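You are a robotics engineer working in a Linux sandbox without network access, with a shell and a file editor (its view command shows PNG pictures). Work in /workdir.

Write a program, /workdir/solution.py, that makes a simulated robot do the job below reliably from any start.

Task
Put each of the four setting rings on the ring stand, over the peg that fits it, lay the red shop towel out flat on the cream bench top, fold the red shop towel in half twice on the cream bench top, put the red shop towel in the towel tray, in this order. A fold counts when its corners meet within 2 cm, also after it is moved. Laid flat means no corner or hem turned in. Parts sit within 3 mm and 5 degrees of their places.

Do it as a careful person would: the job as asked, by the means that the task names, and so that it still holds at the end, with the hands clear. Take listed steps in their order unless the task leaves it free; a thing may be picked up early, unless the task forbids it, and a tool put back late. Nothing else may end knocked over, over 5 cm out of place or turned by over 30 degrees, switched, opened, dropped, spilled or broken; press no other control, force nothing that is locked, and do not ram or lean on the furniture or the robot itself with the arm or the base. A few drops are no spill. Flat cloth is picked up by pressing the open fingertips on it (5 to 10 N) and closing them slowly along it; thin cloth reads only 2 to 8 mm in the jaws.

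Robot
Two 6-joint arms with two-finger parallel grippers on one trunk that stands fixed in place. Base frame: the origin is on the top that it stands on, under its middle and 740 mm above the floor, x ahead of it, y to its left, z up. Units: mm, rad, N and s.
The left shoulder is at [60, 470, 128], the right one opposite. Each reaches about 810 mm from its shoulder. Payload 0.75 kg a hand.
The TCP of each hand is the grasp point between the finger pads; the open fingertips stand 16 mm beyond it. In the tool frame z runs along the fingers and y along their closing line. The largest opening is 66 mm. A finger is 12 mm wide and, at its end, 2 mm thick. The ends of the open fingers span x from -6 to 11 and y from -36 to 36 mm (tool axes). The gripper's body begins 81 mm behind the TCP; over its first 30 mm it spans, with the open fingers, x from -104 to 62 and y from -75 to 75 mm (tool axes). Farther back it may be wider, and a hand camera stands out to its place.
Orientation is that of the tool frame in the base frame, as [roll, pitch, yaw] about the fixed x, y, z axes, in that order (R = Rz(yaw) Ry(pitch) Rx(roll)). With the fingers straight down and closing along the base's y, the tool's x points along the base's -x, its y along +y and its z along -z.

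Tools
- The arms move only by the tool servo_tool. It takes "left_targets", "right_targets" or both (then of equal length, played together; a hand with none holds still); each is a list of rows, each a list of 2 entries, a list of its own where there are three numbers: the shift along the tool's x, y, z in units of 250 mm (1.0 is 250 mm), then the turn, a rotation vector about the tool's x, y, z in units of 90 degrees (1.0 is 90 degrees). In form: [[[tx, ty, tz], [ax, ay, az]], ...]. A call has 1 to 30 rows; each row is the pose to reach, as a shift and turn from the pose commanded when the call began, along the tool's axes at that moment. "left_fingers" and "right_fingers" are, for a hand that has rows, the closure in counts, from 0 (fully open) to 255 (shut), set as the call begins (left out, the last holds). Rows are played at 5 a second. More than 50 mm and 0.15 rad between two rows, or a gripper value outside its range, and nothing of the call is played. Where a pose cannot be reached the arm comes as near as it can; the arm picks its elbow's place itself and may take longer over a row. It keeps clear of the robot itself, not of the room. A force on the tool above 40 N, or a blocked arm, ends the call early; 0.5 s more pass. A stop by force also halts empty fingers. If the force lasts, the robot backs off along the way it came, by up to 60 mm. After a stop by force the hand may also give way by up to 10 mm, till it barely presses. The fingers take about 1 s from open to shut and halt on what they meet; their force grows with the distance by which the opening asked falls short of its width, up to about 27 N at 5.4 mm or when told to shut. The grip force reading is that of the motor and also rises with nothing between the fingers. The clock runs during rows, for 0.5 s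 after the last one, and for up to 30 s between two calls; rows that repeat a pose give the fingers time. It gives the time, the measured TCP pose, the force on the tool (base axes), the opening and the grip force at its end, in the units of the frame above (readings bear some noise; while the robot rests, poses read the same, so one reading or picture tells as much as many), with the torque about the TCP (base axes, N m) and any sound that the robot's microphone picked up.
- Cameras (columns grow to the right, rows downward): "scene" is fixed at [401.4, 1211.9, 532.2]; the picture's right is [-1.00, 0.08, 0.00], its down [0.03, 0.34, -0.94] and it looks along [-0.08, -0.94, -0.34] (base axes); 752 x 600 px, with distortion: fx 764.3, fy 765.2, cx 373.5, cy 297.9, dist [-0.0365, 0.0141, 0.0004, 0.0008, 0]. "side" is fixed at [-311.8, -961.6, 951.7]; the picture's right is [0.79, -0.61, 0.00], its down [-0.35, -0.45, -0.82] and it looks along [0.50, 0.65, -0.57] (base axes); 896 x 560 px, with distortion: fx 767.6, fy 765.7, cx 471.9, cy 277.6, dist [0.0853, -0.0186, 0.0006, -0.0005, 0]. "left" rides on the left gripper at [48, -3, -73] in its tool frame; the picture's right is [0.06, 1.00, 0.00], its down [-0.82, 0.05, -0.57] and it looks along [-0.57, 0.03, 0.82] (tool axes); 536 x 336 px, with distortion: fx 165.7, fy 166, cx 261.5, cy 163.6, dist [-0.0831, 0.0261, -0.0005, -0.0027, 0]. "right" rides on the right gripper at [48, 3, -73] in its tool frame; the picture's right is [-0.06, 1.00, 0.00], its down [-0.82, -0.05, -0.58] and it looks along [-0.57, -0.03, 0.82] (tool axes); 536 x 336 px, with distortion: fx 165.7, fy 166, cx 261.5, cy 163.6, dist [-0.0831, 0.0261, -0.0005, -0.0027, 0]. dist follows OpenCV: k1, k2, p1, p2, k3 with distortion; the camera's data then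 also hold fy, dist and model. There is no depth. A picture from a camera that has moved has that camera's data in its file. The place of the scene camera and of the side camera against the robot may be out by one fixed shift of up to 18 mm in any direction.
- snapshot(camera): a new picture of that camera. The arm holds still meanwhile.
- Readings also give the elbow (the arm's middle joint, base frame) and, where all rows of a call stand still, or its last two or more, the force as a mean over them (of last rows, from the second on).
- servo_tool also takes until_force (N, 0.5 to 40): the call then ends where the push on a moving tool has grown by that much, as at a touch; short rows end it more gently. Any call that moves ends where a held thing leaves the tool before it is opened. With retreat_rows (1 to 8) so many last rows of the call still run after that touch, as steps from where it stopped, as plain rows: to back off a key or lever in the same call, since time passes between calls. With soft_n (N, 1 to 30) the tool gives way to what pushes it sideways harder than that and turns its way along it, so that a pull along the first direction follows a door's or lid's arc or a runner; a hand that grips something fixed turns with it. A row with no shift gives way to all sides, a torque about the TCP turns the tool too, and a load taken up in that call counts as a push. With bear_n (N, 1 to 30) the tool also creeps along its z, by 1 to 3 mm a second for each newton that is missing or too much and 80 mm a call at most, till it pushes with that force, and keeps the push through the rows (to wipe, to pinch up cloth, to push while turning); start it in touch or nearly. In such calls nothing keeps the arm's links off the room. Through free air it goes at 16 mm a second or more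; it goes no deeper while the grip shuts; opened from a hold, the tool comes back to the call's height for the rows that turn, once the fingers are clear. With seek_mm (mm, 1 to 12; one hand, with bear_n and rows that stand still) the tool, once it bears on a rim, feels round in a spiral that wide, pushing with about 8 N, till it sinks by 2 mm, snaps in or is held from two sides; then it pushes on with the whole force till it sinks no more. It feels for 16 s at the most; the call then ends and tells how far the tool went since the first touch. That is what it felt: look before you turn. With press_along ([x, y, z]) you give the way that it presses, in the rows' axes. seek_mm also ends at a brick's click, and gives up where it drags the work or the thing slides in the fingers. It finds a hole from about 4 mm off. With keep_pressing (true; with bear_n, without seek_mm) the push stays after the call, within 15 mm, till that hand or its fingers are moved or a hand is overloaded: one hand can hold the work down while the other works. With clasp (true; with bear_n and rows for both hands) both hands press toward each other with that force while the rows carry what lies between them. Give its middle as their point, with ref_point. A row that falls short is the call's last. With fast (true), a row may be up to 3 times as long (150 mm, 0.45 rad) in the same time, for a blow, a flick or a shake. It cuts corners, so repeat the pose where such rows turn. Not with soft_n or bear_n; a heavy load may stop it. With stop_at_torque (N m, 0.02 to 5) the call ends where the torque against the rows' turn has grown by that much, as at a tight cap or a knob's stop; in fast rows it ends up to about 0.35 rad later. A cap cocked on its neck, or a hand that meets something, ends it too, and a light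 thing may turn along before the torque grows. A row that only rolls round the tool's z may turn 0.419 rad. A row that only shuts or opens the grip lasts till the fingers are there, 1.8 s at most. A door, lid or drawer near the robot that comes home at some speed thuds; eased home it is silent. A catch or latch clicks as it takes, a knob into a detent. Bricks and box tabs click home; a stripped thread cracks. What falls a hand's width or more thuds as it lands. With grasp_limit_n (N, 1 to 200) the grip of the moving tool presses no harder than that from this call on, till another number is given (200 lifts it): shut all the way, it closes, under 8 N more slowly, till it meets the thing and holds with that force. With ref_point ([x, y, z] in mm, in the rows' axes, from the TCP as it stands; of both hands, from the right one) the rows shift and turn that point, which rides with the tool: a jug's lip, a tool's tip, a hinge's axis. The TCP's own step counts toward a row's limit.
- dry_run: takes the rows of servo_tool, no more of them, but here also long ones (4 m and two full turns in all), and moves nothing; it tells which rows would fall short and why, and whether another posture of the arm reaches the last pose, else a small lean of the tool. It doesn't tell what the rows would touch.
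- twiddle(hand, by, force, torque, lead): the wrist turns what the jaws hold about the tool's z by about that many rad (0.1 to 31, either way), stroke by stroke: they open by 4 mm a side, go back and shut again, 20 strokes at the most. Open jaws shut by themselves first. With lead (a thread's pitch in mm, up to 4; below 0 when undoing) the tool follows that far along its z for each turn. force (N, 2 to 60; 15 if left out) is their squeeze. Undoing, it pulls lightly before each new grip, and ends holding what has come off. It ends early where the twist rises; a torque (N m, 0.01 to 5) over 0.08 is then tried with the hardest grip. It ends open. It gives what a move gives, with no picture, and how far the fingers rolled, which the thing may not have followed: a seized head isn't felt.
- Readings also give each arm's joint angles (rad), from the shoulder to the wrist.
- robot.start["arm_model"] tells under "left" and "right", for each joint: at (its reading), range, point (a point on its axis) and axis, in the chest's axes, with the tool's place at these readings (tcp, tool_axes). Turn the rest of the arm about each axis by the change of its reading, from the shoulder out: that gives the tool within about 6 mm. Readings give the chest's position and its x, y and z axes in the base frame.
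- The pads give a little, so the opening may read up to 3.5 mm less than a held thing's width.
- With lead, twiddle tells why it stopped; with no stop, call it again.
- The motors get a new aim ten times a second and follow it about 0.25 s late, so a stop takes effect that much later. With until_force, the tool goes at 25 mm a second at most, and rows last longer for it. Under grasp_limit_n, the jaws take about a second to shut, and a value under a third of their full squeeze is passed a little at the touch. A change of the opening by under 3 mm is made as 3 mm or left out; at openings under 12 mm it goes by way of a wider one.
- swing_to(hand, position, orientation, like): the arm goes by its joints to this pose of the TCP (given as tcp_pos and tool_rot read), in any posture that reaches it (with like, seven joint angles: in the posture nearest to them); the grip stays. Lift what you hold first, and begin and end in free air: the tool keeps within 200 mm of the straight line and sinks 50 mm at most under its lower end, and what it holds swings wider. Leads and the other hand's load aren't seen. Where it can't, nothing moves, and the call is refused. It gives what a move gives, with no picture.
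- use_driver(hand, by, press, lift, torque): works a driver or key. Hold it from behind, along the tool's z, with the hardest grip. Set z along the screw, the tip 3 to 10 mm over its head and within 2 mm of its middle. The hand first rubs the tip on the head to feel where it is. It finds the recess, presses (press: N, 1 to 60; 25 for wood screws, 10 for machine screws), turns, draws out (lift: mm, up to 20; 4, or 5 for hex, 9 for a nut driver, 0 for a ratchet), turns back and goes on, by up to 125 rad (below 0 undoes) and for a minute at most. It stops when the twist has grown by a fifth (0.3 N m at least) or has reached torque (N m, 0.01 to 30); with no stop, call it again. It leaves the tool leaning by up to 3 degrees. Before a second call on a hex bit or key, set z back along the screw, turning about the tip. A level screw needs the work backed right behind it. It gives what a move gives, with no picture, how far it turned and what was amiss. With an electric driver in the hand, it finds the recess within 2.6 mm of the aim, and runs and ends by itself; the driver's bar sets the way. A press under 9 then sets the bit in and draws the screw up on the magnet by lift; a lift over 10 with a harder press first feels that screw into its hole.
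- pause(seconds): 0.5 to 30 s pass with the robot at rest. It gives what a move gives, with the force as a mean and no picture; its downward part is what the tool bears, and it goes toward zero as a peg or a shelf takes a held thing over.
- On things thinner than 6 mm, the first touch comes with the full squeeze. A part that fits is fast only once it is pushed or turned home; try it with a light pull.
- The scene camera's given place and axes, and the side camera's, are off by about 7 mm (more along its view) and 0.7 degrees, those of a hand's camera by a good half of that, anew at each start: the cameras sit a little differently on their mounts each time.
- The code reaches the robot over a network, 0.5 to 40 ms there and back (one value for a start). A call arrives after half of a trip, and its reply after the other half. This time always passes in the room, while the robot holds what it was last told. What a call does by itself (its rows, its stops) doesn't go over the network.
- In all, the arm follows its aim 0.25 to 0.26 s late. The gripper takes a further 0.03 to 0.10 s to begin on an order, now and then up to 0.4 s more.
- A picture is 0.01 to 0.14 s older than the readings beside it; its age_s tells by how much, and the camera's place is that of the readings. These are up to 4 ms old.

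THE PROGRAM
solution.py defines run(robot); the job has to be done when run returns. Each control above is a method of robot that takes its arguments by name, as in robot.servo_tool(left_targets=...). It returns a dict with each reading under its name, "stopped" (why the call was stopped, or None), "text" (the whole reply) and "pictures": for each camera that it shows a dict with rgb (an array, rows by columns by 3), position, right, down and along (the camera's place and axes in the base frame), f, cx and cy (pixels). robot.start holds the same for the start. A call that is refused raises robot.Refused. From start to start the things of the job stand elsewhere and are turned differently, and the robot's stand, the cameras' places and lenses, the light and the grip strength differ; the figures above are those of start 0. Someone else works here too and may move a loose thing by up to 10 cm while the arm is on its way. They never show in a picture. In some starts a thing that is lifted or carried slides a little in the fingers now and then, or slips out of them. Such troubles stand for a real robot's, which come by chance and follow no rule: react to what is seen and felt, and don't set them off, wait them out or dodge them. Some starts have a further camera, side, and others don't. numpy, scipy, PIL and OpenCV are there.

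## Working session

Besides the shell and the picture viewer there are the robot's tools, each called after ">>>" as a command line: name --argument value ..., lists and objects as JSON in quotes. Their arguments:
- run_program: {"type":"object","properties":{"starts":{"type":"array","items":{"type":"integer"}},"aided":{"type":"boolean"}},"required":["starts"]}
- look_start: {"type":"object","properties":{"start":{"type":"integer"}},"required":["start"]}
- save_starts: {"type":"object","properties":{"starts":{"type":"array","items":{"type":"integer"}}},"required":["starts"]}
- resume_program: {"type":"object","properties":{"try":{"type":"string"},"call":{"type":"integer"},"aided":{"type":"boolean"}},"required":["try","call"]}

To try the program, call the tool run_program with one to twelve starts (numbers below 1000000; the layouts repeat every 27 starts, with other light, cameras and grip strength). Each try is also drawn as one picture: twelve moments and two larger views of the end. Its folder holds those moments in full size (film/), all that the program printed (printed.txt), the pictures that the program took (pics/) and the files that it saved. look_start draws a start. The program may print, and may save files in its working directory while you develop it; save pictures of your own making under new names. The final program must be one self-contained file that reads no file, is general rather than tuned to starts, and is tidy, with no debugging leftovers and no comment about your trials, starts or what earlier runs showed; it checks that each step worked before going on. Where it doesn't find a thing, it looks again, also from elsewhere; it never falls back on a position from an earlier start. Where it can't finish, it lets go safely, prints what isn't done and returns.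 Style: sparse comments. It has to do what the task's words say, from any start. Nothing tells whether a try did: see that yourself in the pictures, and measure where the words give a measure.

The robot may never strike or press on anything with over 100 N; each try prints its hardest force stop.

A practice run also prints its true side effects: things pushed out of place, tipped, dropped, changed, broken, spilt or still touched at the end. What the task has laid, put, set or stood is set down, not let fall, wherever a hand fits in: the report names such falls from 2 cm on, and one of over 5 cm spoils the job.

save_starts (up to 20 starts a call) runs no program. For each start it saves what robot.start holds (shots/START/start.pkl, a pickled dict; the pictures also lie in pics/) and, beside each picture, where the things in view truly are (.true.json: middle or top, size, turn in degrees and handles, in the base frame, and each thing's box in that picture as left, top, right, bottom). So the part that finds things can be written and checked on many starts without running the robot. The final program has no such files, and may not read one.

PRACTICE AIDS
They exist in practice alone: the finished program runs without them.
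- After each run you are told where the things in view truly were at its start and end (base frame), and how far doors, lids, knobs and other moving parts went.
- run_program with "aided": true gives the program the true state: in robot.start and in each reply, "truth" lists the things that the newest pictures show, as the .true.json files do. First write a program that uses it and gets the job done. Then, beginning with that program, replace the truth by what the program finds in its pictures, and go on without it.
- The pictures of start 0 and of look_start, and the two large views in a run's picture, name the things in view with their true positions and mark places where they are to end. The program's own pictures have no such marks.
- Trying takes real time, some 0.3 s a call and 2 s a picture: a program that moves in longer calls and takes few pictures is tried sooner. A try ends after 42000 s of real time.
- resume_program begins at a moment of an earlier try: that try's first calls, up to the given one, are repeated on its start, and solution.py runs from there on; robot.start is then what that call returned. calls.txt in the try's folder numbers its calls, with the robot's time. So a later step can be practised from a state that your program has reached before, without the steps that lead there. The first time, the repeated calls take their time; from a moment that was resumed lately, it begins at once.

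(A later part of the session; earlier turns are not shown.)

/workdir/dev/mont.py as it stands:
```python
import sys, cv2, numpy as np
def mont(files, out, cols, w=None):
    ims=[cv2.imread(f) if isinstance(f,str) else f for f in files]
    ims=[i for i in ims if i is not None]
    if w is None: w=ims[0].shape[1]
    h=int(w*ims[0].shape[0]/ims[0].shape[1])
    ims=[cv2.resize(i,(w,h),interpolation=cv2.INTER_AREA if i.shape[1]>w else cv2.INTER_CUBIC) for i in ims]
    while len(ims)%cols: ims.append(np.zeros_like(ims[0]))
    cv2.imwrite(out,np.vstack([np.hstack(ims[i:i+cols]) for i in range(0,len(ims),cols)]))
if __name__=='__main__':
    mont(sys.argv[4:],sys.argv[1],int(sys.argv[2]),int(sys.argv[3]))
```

```bash
cd /workdir && cat src/a_core.py
```

```text
"""Rings onto their pegs, then spread, fold and stow the shop towel."""
import itertools

import cv2
import numpy as np
from scipy.optimize import least_squares
from scipy.spatial.transform import Rotation

cv2.setNumThreads(1)

HANDS = ("left", "right")
JOINTS = [0, 1, 3, 4, 5, 6]
UP = np.array([0.0, 0.0, 1.0])
OPEN = 66.0
TIP = 16.0
CLEAR = 125.0


class Trouble(Exception):
    """A step did not work out."""


class Lost(Trouble):
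    """A thing is not where it was."""


class Missed(Trouble):
    """The fingers shut on nothing."""


class Refusal(Trouble):
    """The robot would not make a move."""


# ---------------------------------------------------------------- geometry

def rot(v):
    return cv2.Rodrigues(np.asarray(v, float))[0]


def rot_y(a):
    c, s = np.cos(a), np.sin(a)
    return np.array([[c, 0, s], [0, 1, 0], [-s, 0, c]])


def rot_z(a):
    c, s = np.cos(a), np.sin(a)
    return np.array([[c, -s, 0], [s, c, 0], [0, 0, 1]])


def turn_of(R):
    return Rotation.from_matrix(R).as_rotvec()


def pose(p, R):
    T = np.eye(4)
    T[:3, :3], T[:3, 3] = R, p
    return T


def invert(T):
    return pose(-T[:3, :3].T @ T[:3, 3], T[:3, :3].T)


def carry(T, points):
    return np.asarray(points, float) @ T[:3, :3].T + T[:3, 3]


def shifted(T, d):
    return pose(T[:3, 3] + d, T[:3, :3])


def blend(A, B, t):
    R = A[:3, :3] @ rot(t * turn_of(A[:3, :3].T @ B[:3, :3]))
    return pose(A[:3, 3] + t * (B[:3, 3] - A[:3, 3]), R)


def gap(A, B):
    """Distance and angle between two poses."""
    c = (np.sum(A[:3, :3] * B[:3, :3]) - 1) / 2
    return norm(A[:3, 3] - B[:3, 3]), np.arccos(np.clip(c, -1, 1))


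def norm(v):
    return np.linalg.norm(v, axis=-1)


def unit(v):
    v = np.asarray(v, float)
    return v / np.maximum(norm(v), 1e-9)[..., None]


def way(a):
    return np.stack([np.cos(a), np.sin(a)], -1)


def bearing(v):
    return np.arctan2(v[..., 1], v[..., 0])


def wrap(a):
    return (a + np.pi) % (2 * np.pi) - np.pi


def across(v):
    return np.stack([-v[..., 1], v[..., 0]], -1)


def at(xy, z):
    xy = np.asarray(xy, float)[..., :2]
    return np.concatenate([xy, np.broadcast_to(z, xy.shape[:-1])[..., None]], -1)


def frame(place):
    """The pose of a thing that stands at (x, y, turn)."""
    return pose(at(place, 0.0), rot_z(place[2]))


def compass(n):
    return way(np.arange(n) * 2 * np.pi / n)


def attitude(heading, lean=0.0, toward=None):
    """Fingers down, camera facing `heading`, fingers leaning by `lean` to `toward`."""
    toward = heading if toward is None else toward
    return rot_z(toward) @ rot_y(-lean) @ rot_z(heading - toward) @ np.diag([-1.0, 1.0, -1.0])


# ---------------------------------------------------------------- arms

class Arm:
    """Kinematics of one arm, its calibration and what it was last told."""

    def __init__(self, name, start):
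        model = start["arm_model"][name]
        points = np.array(model["point"])[JOINTS]
        q = np.array(model["at"])[JOINTS]
        self.name = name
        self.limits = np.array(model["range"])[JOINTS]
        self.sign = np.sign(model["axis"][0][2])
        self.shoulder = points[1] + start["chest position"]
        self.upper = (rot_z(self.sign * q[0]) @ rot_y(q[1])).T @ (points[2] - points[1]) * [1, 0, 1]
        self.fore = norm(points[4] - points[2])
        self.hand = norm(np.array(model["tcp"]) - points[4])
        self.rest = pose(self.shoulder * [1, 1, 0] + [260, 0, 280], attitude(0.0))
        self.offset = np.zeros(6)
        self.mount_given = None
        self.mount_error = np.eye(4)
        self.read(start)
        self.forget_command()

    def read(self, reply):
        R = Rotation.from_euler("xyz", reply[self.name + "_tool_rot"]).as_matrix()
        self.reading = pose(reply[self.name + "_tcp_pos"], R)
        self.q = self.joints(self.reading)
        self.force = np.array(reply.get(self.name + "_mean force", reply[self.name + "_contact_force"]))
        self.width = reply[self.name + "_gripper_width"]

    def forget_command(self):
        self.command = self.q - (self.play(self.q, 1) + self.play(self.q, -1)) / 2
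        self.in_step = False

    def strayed(self):
        lag = self.q - self.command
        return np.any(lag < self.play(self.q, 1) - 0.06) or np.any(lag > self.play(self.q, -1) + 0.06)

    def tool(self, q):
        base = rot_z(self.sign * q[0])
        elbow = base @ rot_y(q[1] + q[2])
        R = elbow @ rot_z(self.sign * q[3]) @ rot_y(q[4]) @ rot_z(self.sign * q[5])
        p = self.shoulder + base @ rot_y(q[1]) @ self.upper + elbow[:, 2] * self.fore + R[:, 2] * self.hand
        return pose(p, R)

    def joints(self, T):
        w = T[:3, 3] - self.hand * T[:3, 2] - self.shoulder
        a, b, d = norm(self.upper), self.fore, norm(w)
        crank = np.arctan2(self.upper[0], self.upper[2])
        bend = np.arccos(np.clip((d * d - a * a - b * b) / (2 * a * b), -1, 1))
        slope = np.arctan2(np.hypot(w[0], w[1]), w[2]) - np.arctan2(b * np.sin(bend), a + b * np.cos(bend))
        swing = np.arctan2(w[1], w[0])
        R = (rot_z(swing) @ rot_y(slope + bend)).T @ T[:3, :3]
        roll, pitch = np.arctan2(R[1, 2], R[0, 2]), np.arccos(np.clip(R[2, 2], -1, 1))
        spin = np.arctan2(R[2, 1], -R[2, 0])
        return np.array([self.sign * swing, slope - crank, bend + crank, self.sign * roll, pitch, self.sign * spin])

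    def stretch(self, T):
        return norm(T[:3, 3] - self.hand * T[:3, 2] - self.shoulder)

    def reaches(self, T, stretch=586.0):
        if not 170 < self.stretch(T) < stretch:
            return False
        q, margin = self.joints(T) - self.offset, np.array([0.1, 0.05, 0.1, 0.1, 0.08, 0.18])
        inside = np.all(q > self.limits[:, 0] + margin) and np.all(q < self.limits[:, 1] - margin)
        return bool(inside and q[4] > 0.15 and abs(q[3]) < 1.9)

    def can_follow(self, route):
        """Whether all poses are in reach, without a joint having to swing round between them."""
        q = np.array([self.joints(T) for T in route])
        return all(self.reaches(T, 600) for T in route[1:]) and np.abs(np.diff(q, axis=0)).max() < 2.0

    def play(self, q, direction):
        """How far each joint stays off its command after moving that way."""
        out = norm((rot_y(q[1]) @ self.upper + rot_y(q[1] + q[2])[:, 2] * self.fore)[:1])
        rising = np.array([-3.0, 2.0, -1.0, -3.0, -4.0, -4.0])
        falling = np.array([3.0, 0.085 * out, 16.0, 3.0, 4.0, 4.0])
        return np.where(np.asarray(direction) > 0, rising, falling) / 1000

    @property
    def true(self):
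        return self.tool(self.q + self.offset)

    @property
    def mount(self):
        return self.mount_given @ self.mount_error

    def outward(self, p):
        return bearing(np.asarray(p, float)[:2] - self.shoulder[:2])

    def span(self, p):
        return norm(np.asarray(p, float)[..., :2] - self.shoulder[:2])


class Rig:
    """Moves and pictures, all in calibrated poses."""

    def __init__(self, robot):
        self.robot = robot
        self.arms = {h: Arm(h, robot.start) for h in HANDS}
        self.stopped = None
        for h, arm in self.arms.items():
            arm.mount_given = invert(arm.reading) @ View(robot.start["pictures"][h]).T

    def call(self, tool, **arguments):
        try:
            reply = getattr(self.robot, tool)(**arguments)
        except self.robot.Refused as refusal:
            raise Refusal(str(refusal))
        for arm in self.arms.values():
            arm.read(reply)
        self.stopped = reply["stopped"]
        return reply

    def pause(self, seconds=0.5):
        self.call("pause", seconds=seconds)

    def look(self, hand):
        view = View(self.robot.snapshot(camera=hand)["pictures"][hand])
        view.arm = arm = self.arms[hand]
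        view.q = arm.joints(view.T @ invert(arm.mount_given))
        view.width = arm.width
        view.place()
        dbg_view(view)  #DBG
        return view

    def send(self, paths, widths=None, **options):
        """Play joint commands as rows."""
        rows = max(len(p) for p in paths.values())
        paths = {h: list(p) + [p[-1]] * (rows - len(p)) for h, p in paths.items()}
        for first in range(0, rows, 30):
            arguments = dict(options)
            for h, path in paths.items():
                arm = self.arms[h]
                back = invert(arm.tool(arm.command))
                steps = [back @ arm.tool(q) for q in path[first:first + 30]]
                arguments[h + "_targets"] = [
                    [(D[:3, 3] / 250).tolist(), (turn_of(D[:3, :3]) / (np.pi / 2)).tolist()] for D in steps]
                if widths and h in widths:
                    arguments[h + "_fingers"] = int(round(255 * (1 - np.clip(widths[h] / OPEN, 0, 1))))
            self.call("servo_tool", **arguments)
            for h, path in paths.items():
                self.arms[h].command = path[first:first + 30][-1]
                dbg_stray(self.arms[h], options)  #DBG
                if self.stopped or "bear_n" in options or self.arms[h].strayed():
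                    self.arms[h].forget_command()
            if self.stopped:
                raise Trouble(self.stopped)

    def follow(self, paths, rest=1, **options):
        """Follow true joint paths, leading each joint by its play."""
        commands = {}
        for h, path in paths.items():
            arm = self.arms[h]
            last, lag, commands[h] = arm.q, arm.q - arm.command, []
            for q in path:
                q = q - arm.offset
                step = q - last
                if np.abs(step).max() > 1.0:
                    raise Refusal("the wrist can't follow that way")
                room = np.minimum(4 * np.abs(step), 0.02)
                lag = lag + np.clip(arm.play(q, step) - lag, -room, room)
                commands[h].append(q - lag)
                last = q
            commands[h] += commands[h][-1:] * rest
        self.send(self.within_row_limits(commands), **options)

    def within_row_limits(self, commands):
        rows = max(len(p) for p in commands.values())
        paths = {h: [self.arms[h].command] + p + p[-1:] * (rows - len(p)) for h, p in commands.items()}
        out = {h: [] for h in paths}
        for k in range(rows):
            gaps = [gap(self.arms[h].tool(p[k]), self.arms[h].tool(p[k + 1])) for h, p in paths.items()]
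            n = int(max(max(d / 47, a / 0.14) for d, a in gaps)) + 1
            for h, p in paths.items():
                out[h] += [p[k] + (p[k + 1] - p[k]) * (i + 1) / n for i in range(n)]
        return out

    def move(self, goals, step=30.0, **options):
        """Straight moves through one pose or a list of poses a hand, the hands in time."""
        goals = {h: [self.arms[h].true] + (g if isinstance(g, list) else [g]) for h, g in goals.items()}
        paths = {h: [] for h in goals}
        for k in range(len(next(iter(goals.values()))) - 1):
            gaps = [gap(g[k], g[k + 1]) for g in goals.values()]
            n = int(max(max(d / step, a / 0.11) for d, a in gaps)) + 1
            for h, g in goals.items():
                paths[h] += [self.arms[h].joints(blend(g[k], g[k + 1], (i + 1) / n)) for i in range(n)]
        self.follow(paths, **options)

    def travel(self, goals, floor=0.0, step=42.0, **options):
        """Go by the joints, rising to `floor` first and coming down from it last."""
        routes = {}
        for h, goal in goals.items():
            arm = self.arms[h]
            routes[h] = [arm.true, self.raised(arm, arm.true, floor), self.raised(arm, goal, floor), goal]
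        if not all(self.arms[h].in_step for h in goals):
            self.move({h: r[1] for h, r in routes.items()})
            for h in goals:
                self.get_in_step(h)
                routes[h][0] = routes[h][1] = self.arms[h].true
        paths = {h: [] for h in goals}
        for k in range(3):
            ends = {h: [self.arms[h].joints(T) for T in r[k:k + 2]] for h, r in routes.items()}
            size = max(max(gap(r[k], r[k + 1])[0] / step, np.abs(ends[h][1] - ends[h][0]).max() / 0.125)
                       for h, r in routes.items())
            n = int(np.ceil(size - 0.05))
            for h, (a, b) in ends.items():
                for i in range(n):
                    t = (i + 1) / n
                    on_line = self.arms[h].joints(blend(routes[h][k], routes[h][k + 1], t))
                    paths[h].append(a + (b - a) * t if k == 1 else on_line)
        if not next(iter(paths.values())):
            paths = {h: [self.arms[h].joints(goal)] for h, goal in goals.items()}
        self.follow(paths, **options)

    @staticmethod
    def raised(arm, T, z):
        """The pose lifted to height z, drawn toward the shoulder as far as reach demands."""
        if T[2, 3] >= z:
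            return T
        T = pose(at(T[:3, 3], z), T[:3, :3])
        for _ in range(40):
            if arm.stretch(T) < 598:
                break
            T = shifted(T, -5 * at(way(arm.outward(T[:3, 3])), 0))
        return T

    def get_in_step(self, hand, goal=None):
        """Rows count from the commanded pose, which only an absolute move makes known."""
        arm = self.arms[hand]
        if goal is None and arm.in_step:
            return
        q = arm.command
        if goal is not None:
            q = arm.joints(goal) - arm.offset
            q = q - arm.play(q, q - arm.q)
        T = arm.tool(q)
        try:
            self.call("swing_to", hand=hand, position=T[:3, 3].tolist(), like=np.insert(q, 2, 0.0).tolist(),
                      orientation=Rotation.from_matrix(T[:3, :3]).as_euler("xyz").tolist())
        except Refusal:
            dbg('swing refused')  #DBG
            return None if goal is None else self.move({hand: goal}, step=10)
        arm.command, arm.in_step = q, True
        if self.stopped:
            arm.forget_command()
            raise Trouble(self.stopped)

    def creep(self, hand, goals):
        """Go through close-set poses one call each, learning the joints' play on the way."""
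        arm, joint, extra = self.arms[hand], np.arange(6), np.zeros((2, 6))
        for goal in goals:
            q = arm.joints(goal) - arm.offset
            step = q - arm.q
            moving, side = np.abs(step) * [450, 450, 380, 200, 200, 60] > 0.25, (step > 0).astype(int)
            lag, expected = arm.q - arm.command, arm.play(q, step)
            command = np.where(moving, q - expected - extra[side, joint], arm.command)
            n = int(gap(arm.true, goal)[0] / 6) + 1
            first = arm.command + np.where(moving, lag - expected - extra[side, joint], 0) * 0.7
            rows = [first + (command - first) * (k + 1) / n for k in range(n)]
            self.send(self.within_row_limits({hand: rows + rows[-1:]}))
            extra[side, joint] = np.where(moving, arm.q - arm.command - expected, extra[side, joint])
            dbg('    creep', arm.true[:3, 3] - goal[:3, 3], np.degrees(gap(arm.true, goal)[1]), 'F', arm.force)  #DBG

    def grip(self, widths, rows=5, **options):
        self.send({h: [self.arms[h].command] * rows for h in widths}, widths, **options)

    def press(self, hand, force, rows=4, wiggle=0.0, twist=0.0):
        """Bear straight down, circling and twisting a little if asked."""
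        arm = self.arms[hand]
        T, t = arm.tool(arm.command), np.linspace(0, 1, rows)
        circle = way(5 * np.pi * t) * np.minimum(1, 3 * np.minimum(t, 1 - t))[:, None]
        path = [arm.joints(pose(T[:3, 3] + at(wiggle * d, 0), rot_z(twist * d[0]) @ T[:3, :3])) for d in circle]
        self.send({hand: path}, bear_n=force, press_along=(-T[2, :3]).tolist())

    def make_room(self, hand):
        """Send the other arm to its resting place."""
        for h, arm in self.arms.items():
            if h != hand and gap(arm.true, arm.rest)[0] > 40:
                self.travel({h: arm.rest}, floor=CLEAR, rest=0)


# ---------------------------------------------------------------- pictures

class View:
    """One picture with its camera."""

    def __init__(self, picture):
        self.rgb = np.ascontiguousarray(picture["rgb"])
        self.K = np.array([[picture["f"], 0, picture["cx"]],
                           [0, picture.get("fy", picture["f"]), picture["cy"]], [0, 0, 1.0]])
        self.dist = np.array(picture.get("dist", np.zeros(5)), float)
        u, _, v = np.linalg.svd(np.array([picture["right"], picture["down"], picture["along"]], float).T)
        self.T = pose(picture["position"], u @ v)
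        self.arm = self.q = self.width = self.tool = self.bench = None

    def place(self):
        self.tool = self.arm.tool(self.q + self.arm.offset)
        self.T = self.tool @ self.arm.mount

    @property
    def eye(self):
        return self.T[:3, 3]

    def project(self, points):
        c = (np.asarray(points, np.float32) - self.eye.astype(np.float32)) @ self.T[:3, :3].astype(np.float32)
        z = np.maximum(c[..., 2], 1e-3)
        x, y = c[..., 0] / z, c[..., 1] / z
        lost = (x * x + y * y > 6) | (z < 1)
        x, y = np.where(lost, 0, x), np.where(lost, 0, y)
        r = x * x + y * y
        k1, k2, p1, p2, k3 = self.dist.tolist()
        g = 1 + r * (k1 + r * (k2 + r * k3))
        u = (x * g + 2 * p1 * x * y + p2 * (r + 2 * x * x)) * float(self.K[0, 0]) + float(self.K[0, 2])
        v = (y * g + p1 * (r + 2 * y * y) + 2 * p2 * x * y) * float(self.K[1, 1]) + float(self.K[1, 2])
        return np.stack([np.where(lost, -999, u), np.where(lost, -999, v)], -1)

    def rays(self, pixels):
        pixels = np.asarray(pixels, float)
        n = cv2.undistortPointsIter(pixels.reshape(-1, 1, 2), self.K, self.dist, None, None, (3, 20, 1e-6))
        return at(n.reshape(pixels.shape), 1.0) @ self.T[:3, :3].T

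    def hit(self, pixels, z=0.0):
        d = self.rays(pixels)
        return self.eye + d * ((z - self.eye[2]) / np.minimum(d[..., 2], -1e-3))[..., None]

    def sample(self, image, points, outside=0):
        uv = self.project(points)
        flat = uv if uv.ndim == 3 else uv.reshape(1, -1, 2)
        out = cv2.remap(image, flat, None, cv2.INTER_LINEAR, borderValue=(outside,) * 4)
        return out.reshape(uv.shape[:-1] + image.shape[2:])

    def grain(self, points):
        """Size on the bench of one pixel, in mm."""
        depth = np.abs((points - self.eye) @ self.T[:3, 2])
        return depth / self.K[0, 0] * np.sqrt(depth / self.eye[2])

    def tones(self, blur=0.7):
        """Log brightness, redness and blueness against the bench's own colour."""
        log = np.log(cv2.GaussianBlur(self.rgb.astype(np.float32), (0, 0), blur) + 6)
        tone = np.stack([log.mean(2), log[..., 0] - log[..., 1], log[..., 2] - log[..., 1]], -1)
        if self.bench is None:
            t = tone[::4, ::4].reshape(-1, 3)
            h, w = tone.shape[:2]
            p = self.hit(np.stack(np.meshgrid(np.arange(0, w, 4), np.arange(0, h, 4)), -1).reshape(-1, 2))
            pale = (np.abs(t[:, 1]) < 0.25) & (np.abs(t[:, 2] + 0.15) < 0.35) & (t[:, 0] > np.log(60))
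            near = pale & (p[:, 0] > 0) & (p[:, 0] < 660) & (np.abs(p[:, 1]) < 530)
            chosen = t[near] if near.sum() > 100 else t[pale] if pale.any() else t
            self.bench = np.median(chosen, 0)
        return tone - self.bench

    def unhidden(self, blur=0.7):
        """The tones, unknown where the robot hides the scene."""
        tone = self.tones(blur)
        light, red, blue = np.moveaxis(self.tones(1.3), -1, 0)
        dark = (np.abs(red) < 0.2) & (np.abs(blue) < 0.35) & ((light < -1.25) | (light < -0.6) & (blue > 0.045))
        labels = cv2.connectedComponents(dark.astype(np.uint8))[1]
        rim = np.unique(np.r_[labels[0], labels[-1], labels[:, 0], labels[:, -1]])
        tone[grow(grow(np.isin(labels, rim[rim > 0]), 6), -3)] = np.nan
        return tone

    def cover(self, points):
        """Mask of the hull of some points in the picture."""
        hull = cv2.convexHull(np.round(self.project(points)).astype(np.int32).reshape(-1, 2))
        return cv2.fillConvexPoly(np.zeros(self.rgb.shape[:2], np.uint8), hull, 1) > 0


class Grid:
    """A regular raster over the bench; rows run along x and columns along y."""

    def __init__(self, low, high, cell):
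        self.low, self.cell = np.array(low, float), cell
        axes = [np.arange(a, b, cell, dtype=np.float32) for a, b in zip(low, high)]
        self.xy = np.stack(np.meshgrid(*axes, indexing="ij"), -1)
        self.shape = self.xy.shape[:2]

    def points(self, z=0.0):
        return at(self.xy, z).astype(np.float32)

    def place(self, index):
        return self.low + np.asarray(index, float) * self.cell

    def value(self, image, xy, outside=0):
        index = ((np.asarray(xy)[..., 1::-1] - self.low[::-1]) / self.cell).astype(np.float32)
        flat = index if index.ndim == 3 else index.reshape(1, -1, 2)
        out = cv2.remap(np.asarray(image, np.float32), flat, None, cv2.INTER_LINEAR, borderValue=(outside,) * 4)
        return out.reshape(index.shape[:-1] + image.shape[2:])

    def polygon(self, corners):
        mask = np.zeros(self.shape, np.uint8)
        index = (np.asarray(corners)[:, 1::-1] - self.low[::-1]) / self.cell
        return cv2.fillPoly(mask, [np.round(index * 16).astype(np.int32)], 1, shift=4) > 0


def blur(image, sigma):
    return cv2.GaussianBlur(np.asarray(image, np.float32), (0, 0), sigma)


def grow(mask, radius):
    """Dilate, or erode for a negative radius."""
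    disc = cv2.getStructuringElement(cv2.MORPH_ELLIPSE, (2 * abs(radius) + 1,) * 2)
    return (cv2.dilate if radius > 0 else cv2.erode)(mask.astype(np.uint8), disc) > 0


def largest(mask):
    n, labels, stats, _ = cv2.connectedComponentsWithStats(mask.astype(np.uint8))
    return labels == 1 + np.argmax(stats[1:, cv2.CC_STAT_AREA]) if n > 1 else mask
```

```bash
cd /workdir && cat dev/dbg.py dev/x_e10.py dev/go.sh dev/last.sh; ls dev; cat dev/build.py
```

```text
import sys, os, pickle, time, cv2, numpy as np
np.set_printoptions(precision=2,suppress=True,linewidth=220)
STATE={'robot':None,'n':0,'truth':None,'t':0,'views':0}
def _f(a):
    if isinstance(a,(float,np.floating)): return '%.2f'%a
    return str(a)
def dbg(*a):
    with open('log.txt','a') as f: print('[%d %.0fs]'%(STATE['n'],STATE['t']),*[_f(x) for x in a],file=f)
def truth(name=None):
    T=STATE.setdefault('things',{})
    return T if name is None else T.get(name)
def _note(r):
    if 'time' in r: STATE['t']=r['time']
    for t in r.get('truth') or []:
        STATE.setdefault('things',{})[t['name']+('_top' if 'top' in t else '')]=t
class Spy:
    def __init__(s,robot): s.r=robot; s.start=robot.start; s.Refused=robot.Refused; _note(robot.start); STATE['robot']=s
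    def __getattr__(s,n):
        def f(**k):
            r=getattr(s.r,n)(**k); STATE['n']+=1; _note(r); STATE['last']=r; _text(n,r); return r
        return f
def dbg_view(v):
    v.call=STATE['n']; v.truth=dict(truth())
    d=dict(call=v.call,hand=v.arm.name,q=v.q,T=v.T,tool=v.tool,K=v.K,dist=v.dist,width=v.width,truth=v.truth,t=STATE['t'],png=cv2.imencode('.png',v.rgb[...,::-1])[1])
    with open('views.pkl','ab') as f: pickle.dump(d,f)
def save(name,obj): pickle.dump(obj,open(name+'.pkl','wb'))
def show(name,img):
    img=np.asarray(img)
    if img.dtype!=np.uint8: img=np.clip(img*255,0,255).astype(np.uint8)
    cv2.imwrite('%04d_%s.png'%(STATE['n'],name),img[...,::-1] if img.ndim==3 else img)
def snap(*cams):
    for c in cams: STATE['robot'].snapshot(camera=c)
def checkpoint(rig,**extra):
    d=dict(arms={h:dict(a.__dict__) for h,a in rig.arms.items()},n=STATE['n'],things=STATE.get('things'),extra=extra)
    save('ck_%d'%STATE['n'],d); save('ck_last',d); dbg('checkpoint',STATE['n'],time.strftime('%H:%M:%S'))
def restore(robot,Rig,Arm,path):
    import glob
    d=pickle.load(open('/workdir/runs/'+path+'.pkl','rb'))
    STATE['things']=d['things'] or {}
    robot=Spy(robot); STATE['n']=d['n']
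    rig=Rig.__new__(Rig); rig.robot=robot; rig.stopped=None; rig.arms={}
    for h,x in d['arms'].items(): a=Arm.__new__(Arm); a.__dict__.update(x); rig.arms[h]=a
    return rig,d['extra']
def towel():
    t=truth('red shop towel'); return {k:t[k] for k in t if k not in('name','box')}
def corners():
    t=truth('red shop towel'); return np.array(t['own_corners']) if t else np.zeros((4,3))
def dbg_shape(s,tone):
    if STATE.get('robot') is None: return
    C=corners(); t=truth('red shop towel') or {}
    dbg('shape area %.2f'%s.area,'len',[int(x.length) for x in s.sides],'bow',[int(x.bow) for x in s.sides],'corners',s.corners.round().astype(int).tolist(),'| true',C.astype(int).tolist(),t.get('lies_open'),t.get('top_z'))
    im=np.clip(np.exp(tone[...,:1]+np.stack([tone[...,1]*2-tone[...,2],-tone[...,1]-tone[...,2],tone[...,2]*2-tone[...,1]],-1)/3)*190,0,255).astype(np.uint8)
    im=np.ascontiguousarray(im); px=lambda p: tuple(np.round((np.array(p)[1::-1]-s.grid.low[::-1])/s.grid.cell).astype(int).tolist())
    for c in s.corners: cv2.circle(im,px(c),3,(0,0,255),1)
    for c in C: cv2.circle(im,px(c),2,(0,255,0),-1)
    j,i=px(s.centre); im=cv2.copyMakeBorder(im,170,170,170,170,0)[i:i+340,j:j+340]
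    show('shape',im[::-1,::-1])
def dbg_pinch(what,rig,poses):
    for h,T in poses.items():
        a=rig.arms[h]; tip=lambda T:T[:3,3]+16*T[:3,2]; d=tip(a.true)-tip(T)
        dbg(' ',what,h,'at',tip(T)[:2].round(),'err',d.round(1),'closing %.1f'%(d@T[:3,1]),'lean %.2f'%np.arccos(-T[2,2]),'F',a.force[2],'w',a.width)
def dbg_keep(t,what):
    checkpoint(t.rig,world=t.world.__dict__,place=t.place,what=what)
def dbg_snap(what):
    r=STATE['robot'].snapshot(camera='scene'); p=r['pictures']['scene']
    show(what,np.ascontiguousarray(p['rgb'][30:430,176:576])); dbg('  '+what,corners().astype(int).tolist())
def VARIANT():
    return int(os.getcwd().split('start')[-1])

def _text(n,r):
    import re
    L=[l for l in r.get('text','').splitlines() if l.strip() and not re.match(r'(time|left_\w+|right_\w+|chest \w+|left_joint angles|right_joint angles|left_mean force|right_mean force|truth)\b',l)]
    if L and n!='snapshot':
        with open('text.txt','a') as f: print('[%d]'%STATE['n'],n,' | '.join(L)[:500],file=f)

def dbg_stray(a,options):
    if 'bear_n' not in options and a.strayed(): dbg('STRAYED',a.name,((a.q-a.command)*1000).round(),'q',a.q,'F',a.force)
def dbg_snap(what,cam='scene'):
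    r=STATE['robot'].snapshot(camera=cam); p=r['pictures'][cam]
    im=p['rgb'][30:430,176:576] if cam=='scene' else p['rgb'][60:460,300:700]
    show(what,np.ascontiguousarray(im)); dbg('  '+what,corners().astype(int).tolist())
def MINE():
    return os.getcwd().split('/')[-1]
def dbg_snap(what,cam='scene'):
    if cam not in STATE['robot'].start['pictures']: cam='scene'
    r=STATE['robot'].snapshot(camera=cam); p=r['pictures'][cam]
    if cam=='scene': im=p['rgb'][30:430,176:576]
    else:
        c=corners().mean(0)-p['position']; z=c@p['along']; u=int(p['cx']+p['f']*(c@p['right'])/z); v=int(p['cy']+p['f']*(c@p['down'])/z)-20
        im=cv2.resize(cv2.copyMakeBorder(p['rgb'],100,100,100,100,0)[v:v+200,u:u+200],None,fx=2,fy=2,interpolation=cv2.INTER_CUBIC)
    show(what,np.ascontiguousarray(im)); dbg('  '+what,corners().astype(int).tolist())
def NEXT():
    L=open('/tmp/queue.txt').read().splitlines(); open('/tmp/queue.txt','w').write('\n'.join(L[1:])+'\n'); dbg('VARIANT',L[0]); return eval('dict(%s)'%L[0])
def dbg_begin(robot):
    dbg('begin',time.strftime('%H:%M:%S')); return Spy(robot)
def dbg_keep(t,what,rings=None):
    if rings is not None: STATE['rings']=rings
    r=STATE.get('rings')
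    dbg('KEEP',what); checkpoint(t.rig,world=t.world.__dict__,folds=t.folds,what=what,home=None if r is None else r.home)
def dbg_stage(T,what,shape):
    C=corners(); D=np.linalg.norm(C[:,None]-C[None],axis=-1); L,a,b=shape.measure()
    dbg('STAGE',what,'near',np.sort(D,1)[:,1].round().astype(int).tolist(),'max %.0f'%D.max(),'open',(truth('red shop towel') or {}).get('lies_open'),'| seen',L.round().astype(int).tolist(),'lacks %.0f strays %.0f area %.3f'%(a,b,shape.area),'|',C.astype(int).tolist()); dbg_keep(T,what)
def dbg_end(world,rings,undone):
    dbg('END',undone,None if rings.home is None else world.stand-rings.home,time.strftime('%H:%M:%S'))
def dbg_hand(what,cam,point,half=60,k=3):
    r=STATE['robot'].snapshot(camera=cam); p=r['pictures'][cam]; c=np.array(point,float)-p['position']; c=np.array([c@p['right'],c@p['down'],c@p['along']])
    u,v=cv2.projectPoints(c[None],np.zeros(3),np.zeros(3),np.array([[p['f'],0,p['cx']],[0,p['f'],p['cy']],[0,0,1.]]),np.array(p['dist']))[0][0,0].clip(0,[535,335]).astype(int)
    show(what,cv2.resize(cv2.copyMakeBorder(p['rgb'],half,half,half,half,0)[v:v+2*half,u:u+2*half],None,fx=k,fy=k,interpolation=cv2.INTER_CUBIC)); dbg('  '+what,corners().astype(int).tolist())
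def run0(robot):
    V=NEXT(); T=load(robot,V.pop('ck','051_start7/ck_381')); shape=T.look(np.array([305.,35])); dbg_stage(T,'step1',shape); go(T,shape,**V)
def go(T,shape,W=50,F=10,back=185,tilt=0.85,low=22,path=((0,152),(50,125),(120,70),(170,38)),travel=205,bias=0,pull=0,inset=18):
    ends = shape.side(-AHEAD).middle(inset)+bias*LEFT, shape.side(AHEAD).middle(12)+bias*LEFT
    poses = T.pinch_fold(ends, W, F, 4, 1.5, 5.0)
    attitudes = {h: P[:3, :3] for h, P in poses.items()}
    line = unit(tip_of(poses["left"]) - tip_of(poses["right"]))[:2]
    direction = -across(line) * np.sign(line[0])
    attitudes['right']=rot(tilt*at(line,0))@attitudes['right']
    starts = {h: tip_of(P)[:2] - back * direction+SIGN[h]*pull/2*line for h, P in poses.items()}
    T.rig.move({h: T.lift_route(h, starts[h], 170,0.0,attitudes[h]) for h in HANDS}, step=25)
    dbg_snap('hang5')
    T.sweep(starts, attitudes, direction, [*path,(travel,low)]); dbg_hand('down','right',tip_of(T.arms['right'].true),100,2); dbg([tip_of(a.true).round() for a in T.arms.values()])
    T.release(HANDS)
    shape=T.look(shape.centre +(travel-back-70) * direction,back=195,height=170,z=5); dbg_stage(T,'fold2',shape)
#!/bin/bash
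cd /workdir/dev; cat xlib.py $1 > /tmp/x.py; python3 build.py /tmp/x.py; cd /tmp; python3 -c "import sys; sys.path.insert(0,'/workdir'); import solution"
#!/bin/bash
cd /workdir; date; d=$(ls -d runs/* | tail -${1:-1}); for x in $d; do echo $x; grep -v "creep\|checkpoint\|${SKIP:-zzz}" $x/log.txt | cut -c1-${W:-210}; done; python3 dev/mont.py /tmp/m.png ${COLS:-6} ${PX:-300} $(for x in $d; do ls $x/0*.png; done)
__pycache__
batch.py
build.py
dbg.py
dec.py
fake.py
fit.py
fit2.py
go.sh
k1.py
last.sh
lay.py
layouts.py
lays.py
lib.py
mont.py
off.py
pinches.py
play.py
play2.py
raw.py
see.sh
sfm.py
sol.py
t1.py
t10.py
t11.py
t12.py
t13.py
t2.py
t3.py
t4.py
t5.py
t6.py
t7.py
t8.py
t9.py
trace.py
vis.py
x_c1.py
x_c10.py
x_c11.py
x_c12.py
x_c2.py
x_c3.py
x_c4.py
x_c5.py
x_c6.py
x_c7.py
x_c8.py
x_c9.py
x_cal.py
x_e1.py
x_e10.py
x_e2.py
x_e3.py
x_e4.py
x_e5.py
x_e6.py
x_e7.py
x_e8.py
x_e9.py
x_f1.py
x_f2.py
x_f3.py
x_f4.py
x_f5.py
x_f6.py
x_full.py
x_r1.py
x_r2.py
x_set.py
x_t1.py
x_tmp.py
xlib.py
xlib_old.py
zoom.py
import sys,glob,re
final='--final' in sys.argv
extra=[a for a in sys.argv[1:] if not a.startswith('--')]
src=''.join(open(f).read() for f in sorted(glob.glob('/workdir/src/[a-y]_*.py')))
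if final:
    src=''.join(l for l in src.splitlines(True) if '#DBG' not in l)
    src=src.rstrip()+'\n'
else:
    src=src.replace('import itertools\n',"import sys; sys.path.insert(0,'/workdir/dev')\nfrom dbg import *\nimport itertools\n",1)
    open('/workdir/dev/sol.py','w').write(src)
    for e in extra: src+='\n'+open(e).read()
open('/workdir/solution.py','w').write(src)
```

```bash
cd /workdir && cat dev/lays.py dev/xlib.py dev/x_full.py dev/fake.py; python3 dev/lays.py 068 12 13 16 17 | cut -c1-200
```

```text
import sys,re,glob,numpy as np
for d in sorted(glob.glob('runs/%s_*'%sys.argv[1])):
    if len(sys.argv)>2 and d.split('start')[1] not in sys.argv[2:]: continue
    L=open(d+'/log.txt').read().splitlines(); prev=None; kind=''
    for i,l in enumerate(L):
        if 'shape area' in l: prev=l.split()[-2]
        if '  lay ' in l: kind=l.split()[3][0]
        if ' hang3 ' in l:
            H=np.array(eval(l.split('hang3')[1])); A=[x for x in L[i:] if 'shape area' in x]
            if not A: continue
            m=re.search(r'true (\[\[.*\]\]) (\S+) (\S+)',A[0]); C=np.array(eval(m[1])); o=np.argsort(H[:,2]); s=1 if H[:,0].mean()<300 else -1
            t=sorted(o[:2],key=lambda k:H[k,1]); h=sorted(o[2:],key=lambda k:H[k,1])
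            print(d.split('_')[1],l.split()[0][1:],'+-'[s<0]+kind,prev,'->',m[2],'top',m[3][:-3],'tail',(s*(H[t,0]-H[h,0].mean())).astype(int).tolist(),'z',H[t,2].tolist(),'len',np.linalg.norm(C[h]-C[t],axis=1).astype(int).tolist(),'z',C[h,2].tolist()+C[t,2].tolist(),'wid',int(np.linalg.norm(C[h[0]]-C[h[1]])),int(np.linalg.norm(C[t[0]]-C[t[1]])))
def load(robot,RUN):
    rig,x=restore(robot,Rig,Arm,RUN); world=World(rig.arms); world.__dict__.update(x['world'])
    T=Towel(rig,world); T.folds=x.get('folds'); T.rings=STATE['rings']=Rings(rig,world); T.rings.home=x.get('home')
    return T
run0=run
def run(robot):
    import traceback
    try: run0(robot)
    except Exception: dbg('CRASH',traceback.format_exc()); print('crash')

"""Kinematic dry run of the current solution.py for every line of the queue."""
import sys,os,pickle,traceback; sys.path.insert(0,'/workdir'); os.makedirs('/tmp/fake',exist_ok=True); os.chdir('/tmp/fake')
import solution as S, numpy as np, cv2
def send(s,paths,widths=None,**o):
    rows=max(map(len,paths.values()))
    for k in range(rows):
        for h,p in paths.items():
            a=s.arms[h]; a.command=p[min(k,len(p)-1)]; a.q=a.command+(a.play(a.command,1)+a.play(a.command,-1))/2
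            if widths and h in widths: a.width=max(widths[h],4)
            W['stretch']=max(W['stretch'],a.stretch(a.true)); W['spin']=max(W['spin'],abs(a.q[5])); W['pitch']=min(W['pitch'],a.q[4]); W['room']=min(W['room'],TT[0].room(a.true,a.width)); W['low']=min(W['low'],S.carry(a.true,S.HAND_CLOUD[27:])[:,2].min())
        W['gap']=min(W['gap'],S.hand_gap(*[a.true for a in s.arms.values()]))
S.Rig.send=send; S.Rig.pause=lambda *a:None
S.Rig.get_in_step=lambda s,h,goal=None: goal is None or s.move({h:goal})
for n in 'dbg_snap dbg_hand dbg_stage dbg_keep dbg_pinch dbg_shape dbg'.split(): setattr(S,n,lambda *a,**k:None)
class R: start={}; Refused=Exception
load=S.load; TT=[0]
def myload(robot,ck):
    T=TT[0]=load(robot,ck); n=int(ck.split('_')[-1]); vs=[]
    with open('/workdir/runs/'+ck.split('/')[0]+'/views.pkl','rb') as f:
        try:
            while 1: vs.append(pickle.load(f))
        except EOFError: pass
    V=[]
    for d in [d for d in vs if d['call']<=n][-2:]:
        v=S.View.__new__(S.View); v.rgb=np.ascontiguousarray(cv2.imdecode(d['png'],1)[...,::-1]); v.K,v.dist,v.T,v.bench=d['K'],d['dist'],d['T'],None; V.append(v)
    shape=S.Shape(V,T.world); T.look=lambda *a,**k:shape
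    return T
S.load=myload
for line in open('/tmp/queue.txt').read().split('\n'):
    if not line.strip(): continue
    S.NEXT=lambda:eval('dict(%s)'%line); W=dict(stretch=0,spin=0,pitch=9,gap=999,room=999,low=999)
    try: S.run0(R); r='ok'
    except Exception as e: r=traceback.format_exc()[-300:]
    print(line,'->',{k:round(float(v),2) for k,v in W.items()},r)
start12 346 +p 0.48 -> 0.44 top 41 tail [-3, -52] z [134, 217] len [103, 104] z [2, 1, 1, 3] wid 218 191
start12 368 +p 0.44 -> 0.47 top 41 tail [-5, -18] z [198, 161] len [244, 298] z [5, 1, 1, 1] wid 97 44
start12 417 -p 0.58 -> 0.97 top 11 tail [-17, -30] z [47, 51] len [272, 312] z [1, 1, 1, 8] wid 269 307
start12 439 +p 0.97 -> 0.99 top 14 tail [18, -10] z [65, 34] len [298, 311] z [1, 1, 1, 1] wid 306 280
start12 461 -f 0.99 -> 0.85 top 27 tail [-8, 9] z [73, 38] len [232, 249] z [2, 3, 27, 1] wid 304 292
start12 478 +p 0.85 -> 1.00 top 19 tail [-17, -19] z [43, 61] len [305, 292] z [16, 1, 1, 19] wid 298 306
start12 500 -f 1.00 -> 0.92 top 12 tail [21, 22] z [55, 71] len [264, 250] z [12, 6, 1, 1] wid 296 314
start12 517 +p 0.92 -> 0.98 top 15 tail [4, -5] z [59, 54] len [304, 277] z [1, 1, 1, 1] wid 292 301
start12 539 -p 0.98 -> 0.99 top 12 tail [8, 27] z [48, 72] len [306, 273] z [1, 1, 1, 1] wid 311 288
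start13 362 -p 0.51 -> 0.64 top 30 tail [-44, -15] z [26, 164] len [283, 188] z [24, 10, 12, 2] wid 204 153
start13 384 -p 0.64 -> 0.65 top 24 tail [-48, -26] z [114, 167] len [287, 211] z [12, 24, 10, 2] wid 189 156
start13 406 -p 0.65 -> 0.85 top 23 tail [-25, -13] z [39, 81] len [269, 270] z [1, 21, 11, 4] wid 199 312
start13 428 +p 0.85 -> 0.97 top 12 tail [10, 2] z [56, 43] len [309, 298] z [1, 1, 4, 1] wid 307 313
start13 514 +p 0.57 -> 0.59 top 27 tail [-30, -20] z [234, 124] len [156, 269] z [13, 3, 14, 14] wid 418 152
start13 539 +p 0.59 -> 0.61 top 26 tail [-36, -8] z [195, 119] len [139, 276] z [13, 4, 15, 14] wid 299 299
start13 598 -p 0.57 -> 0.97 top 15 tail [-8, -35] z [77, 39] len [289, 306] z [10, 15, 1, 1] wid 305 288
start13 620 +f 0.97 -> 0.83 top 21 tail [-11, 11] z [67, 58] len [236, 231] z [10, 17, 19, 4] wid 308 301
start13 651 -p 0.81 -> 0.93 top 24 tail [-55, -9] z [71, 63] len [278, 312] z [9, 1, 8, 1] wid 285 309
start13 687 +f 0.93 -> 0.82 top 27 tail [45, 0] z [109, 63] len [204, 242] z [9, 5, 2, 19] wid 275 310
start13 726 -p 0.80 -> 0.96 top 19 tail [9, -4] z [74, 51] len [283, 297] z [5, 9, 1, 6] wid 296 290
start16 333 -p 0.54 -> 0.98 top 15 tail [-10, -31] z [53, 43] len [309, 274] z [5, 2, 1, 1] wid 300 308
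start16 355 +f 0.98 -> 0.81 top 28 tail [5, 20] z [54, 77] len [242, 223] z [20, 5, 1, 1] wid 281 314
start16 372 -p 0.81 -> 0.98 top 13 tail [2, -16] z [38, 54] len [309, 296] z [1, 1, 8, 13] wid 311 299
start16 458 -p 0.76 -> 0.98 top 9 tail [12, 14] z [62, 64] len [292, 308] z [9, 1, 1, 1] wid 299 308
start16 480 +f 0.98 -> 0.87 top 18 tail [-11, -27] z [54, 61] len [264, 228] z [16, 16, 8, 17] wid 289 309
start16 511 -p 0.85 -> 0.92 top 19 tail [-9, -29] z [82, 57] len [235, 311] z [2, 1, 1, 10] wid 311 299
start16 533 +f 0.92 -> 0.78 top 27 tail [-5, 18] z [110, 64] len [174, 227] z [3, 3, 13, 1] wid 304 303
start16 550 -p 0.78 -> 0.97 top 17 tail [-14, -12] z [54, 63] len [295, 302] z [15, 1, 1, 17] wid 298 307
start16 572 +f 0.97 -> 0.87 top 19 tail [15, 19] z [63, 62] len [270, 215] z [12, 16, 3, 1] wid 291 305
start16 589 +p 0.87 -> 0.79 top 19 tail [4, 11] z [92, 85] len [208, 193] z [19, 17, 1, 1] wid 295 310
start16 611 -f 0.79 -> 0.89 top 25 tail [-27, -18] z [85, 42] len [191, 306] z [2, 3, 1, 18] wid 283 310
start16 647 +p 0.88 -> 0.98 top 14 tail [-11, -5] z [69, 38] len [302, 307] z [1, 3, 14, 4] wid 301 303
start17 351 -p 0.50 -> 0.51 top 34 tail [-59, -19] z [53, 216] len [375, 164] z [1, 11, 1, 2] wid 176 106
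start17 387 -p 0.53 -> 0.84 top 22 tail [-17, -38] z [78, 41] len [269, 277] z [9, 1, 4, 4] wid 254 305
start17 423 +p 0.83 -> 0.86 top 26 tail [-28, 8] z [51, 68] len [295, 297] z [26, 2, 6, 1] wid 268 281
start17 445 -f 0.86 -> 0.90 top 21 tail [19, 3] z [56, 72] len [289, 239] z [16, 11, 1, 13] wid 279 302
start17 462 +p 0.90 -> 0.97 top 15 tail [-27, -13] z [73, 59] len [285, 308] z [1, 13, 12, 1] wid 305 299
start17 484 -f 0.97 -> 0.89 top 20 tail [42, 22] z [66, 53] len [240, 252] z [11, 16, 6, 3] wid 302 301
start17 501 +p 0.89 -> 0.99 top 11 tail [-11, -6] z [48, 66] len [294, 308] z [1, 7, 8, 1] wid 287 309
start17 523 -f 0.99 -> 0.78 top 29 tail [37, 38] z [61, 60] len [178, 253] z [13, 20, 4, 13] wid 298 294
start17 540 -p 0.78 -> 0.95 top 17 tail [-6, 42] z [33, 99] len [298, 247] z [12, 1, 1, 1] wid 297 265
```

```bash
cd /workdir && python3 dev/mont.py /tmp/m.png 8 240 $(for s in 13 16 17 20; do ls runs/068_start$s/*shape.png | head -16; done)
```

```text
(no output)
```

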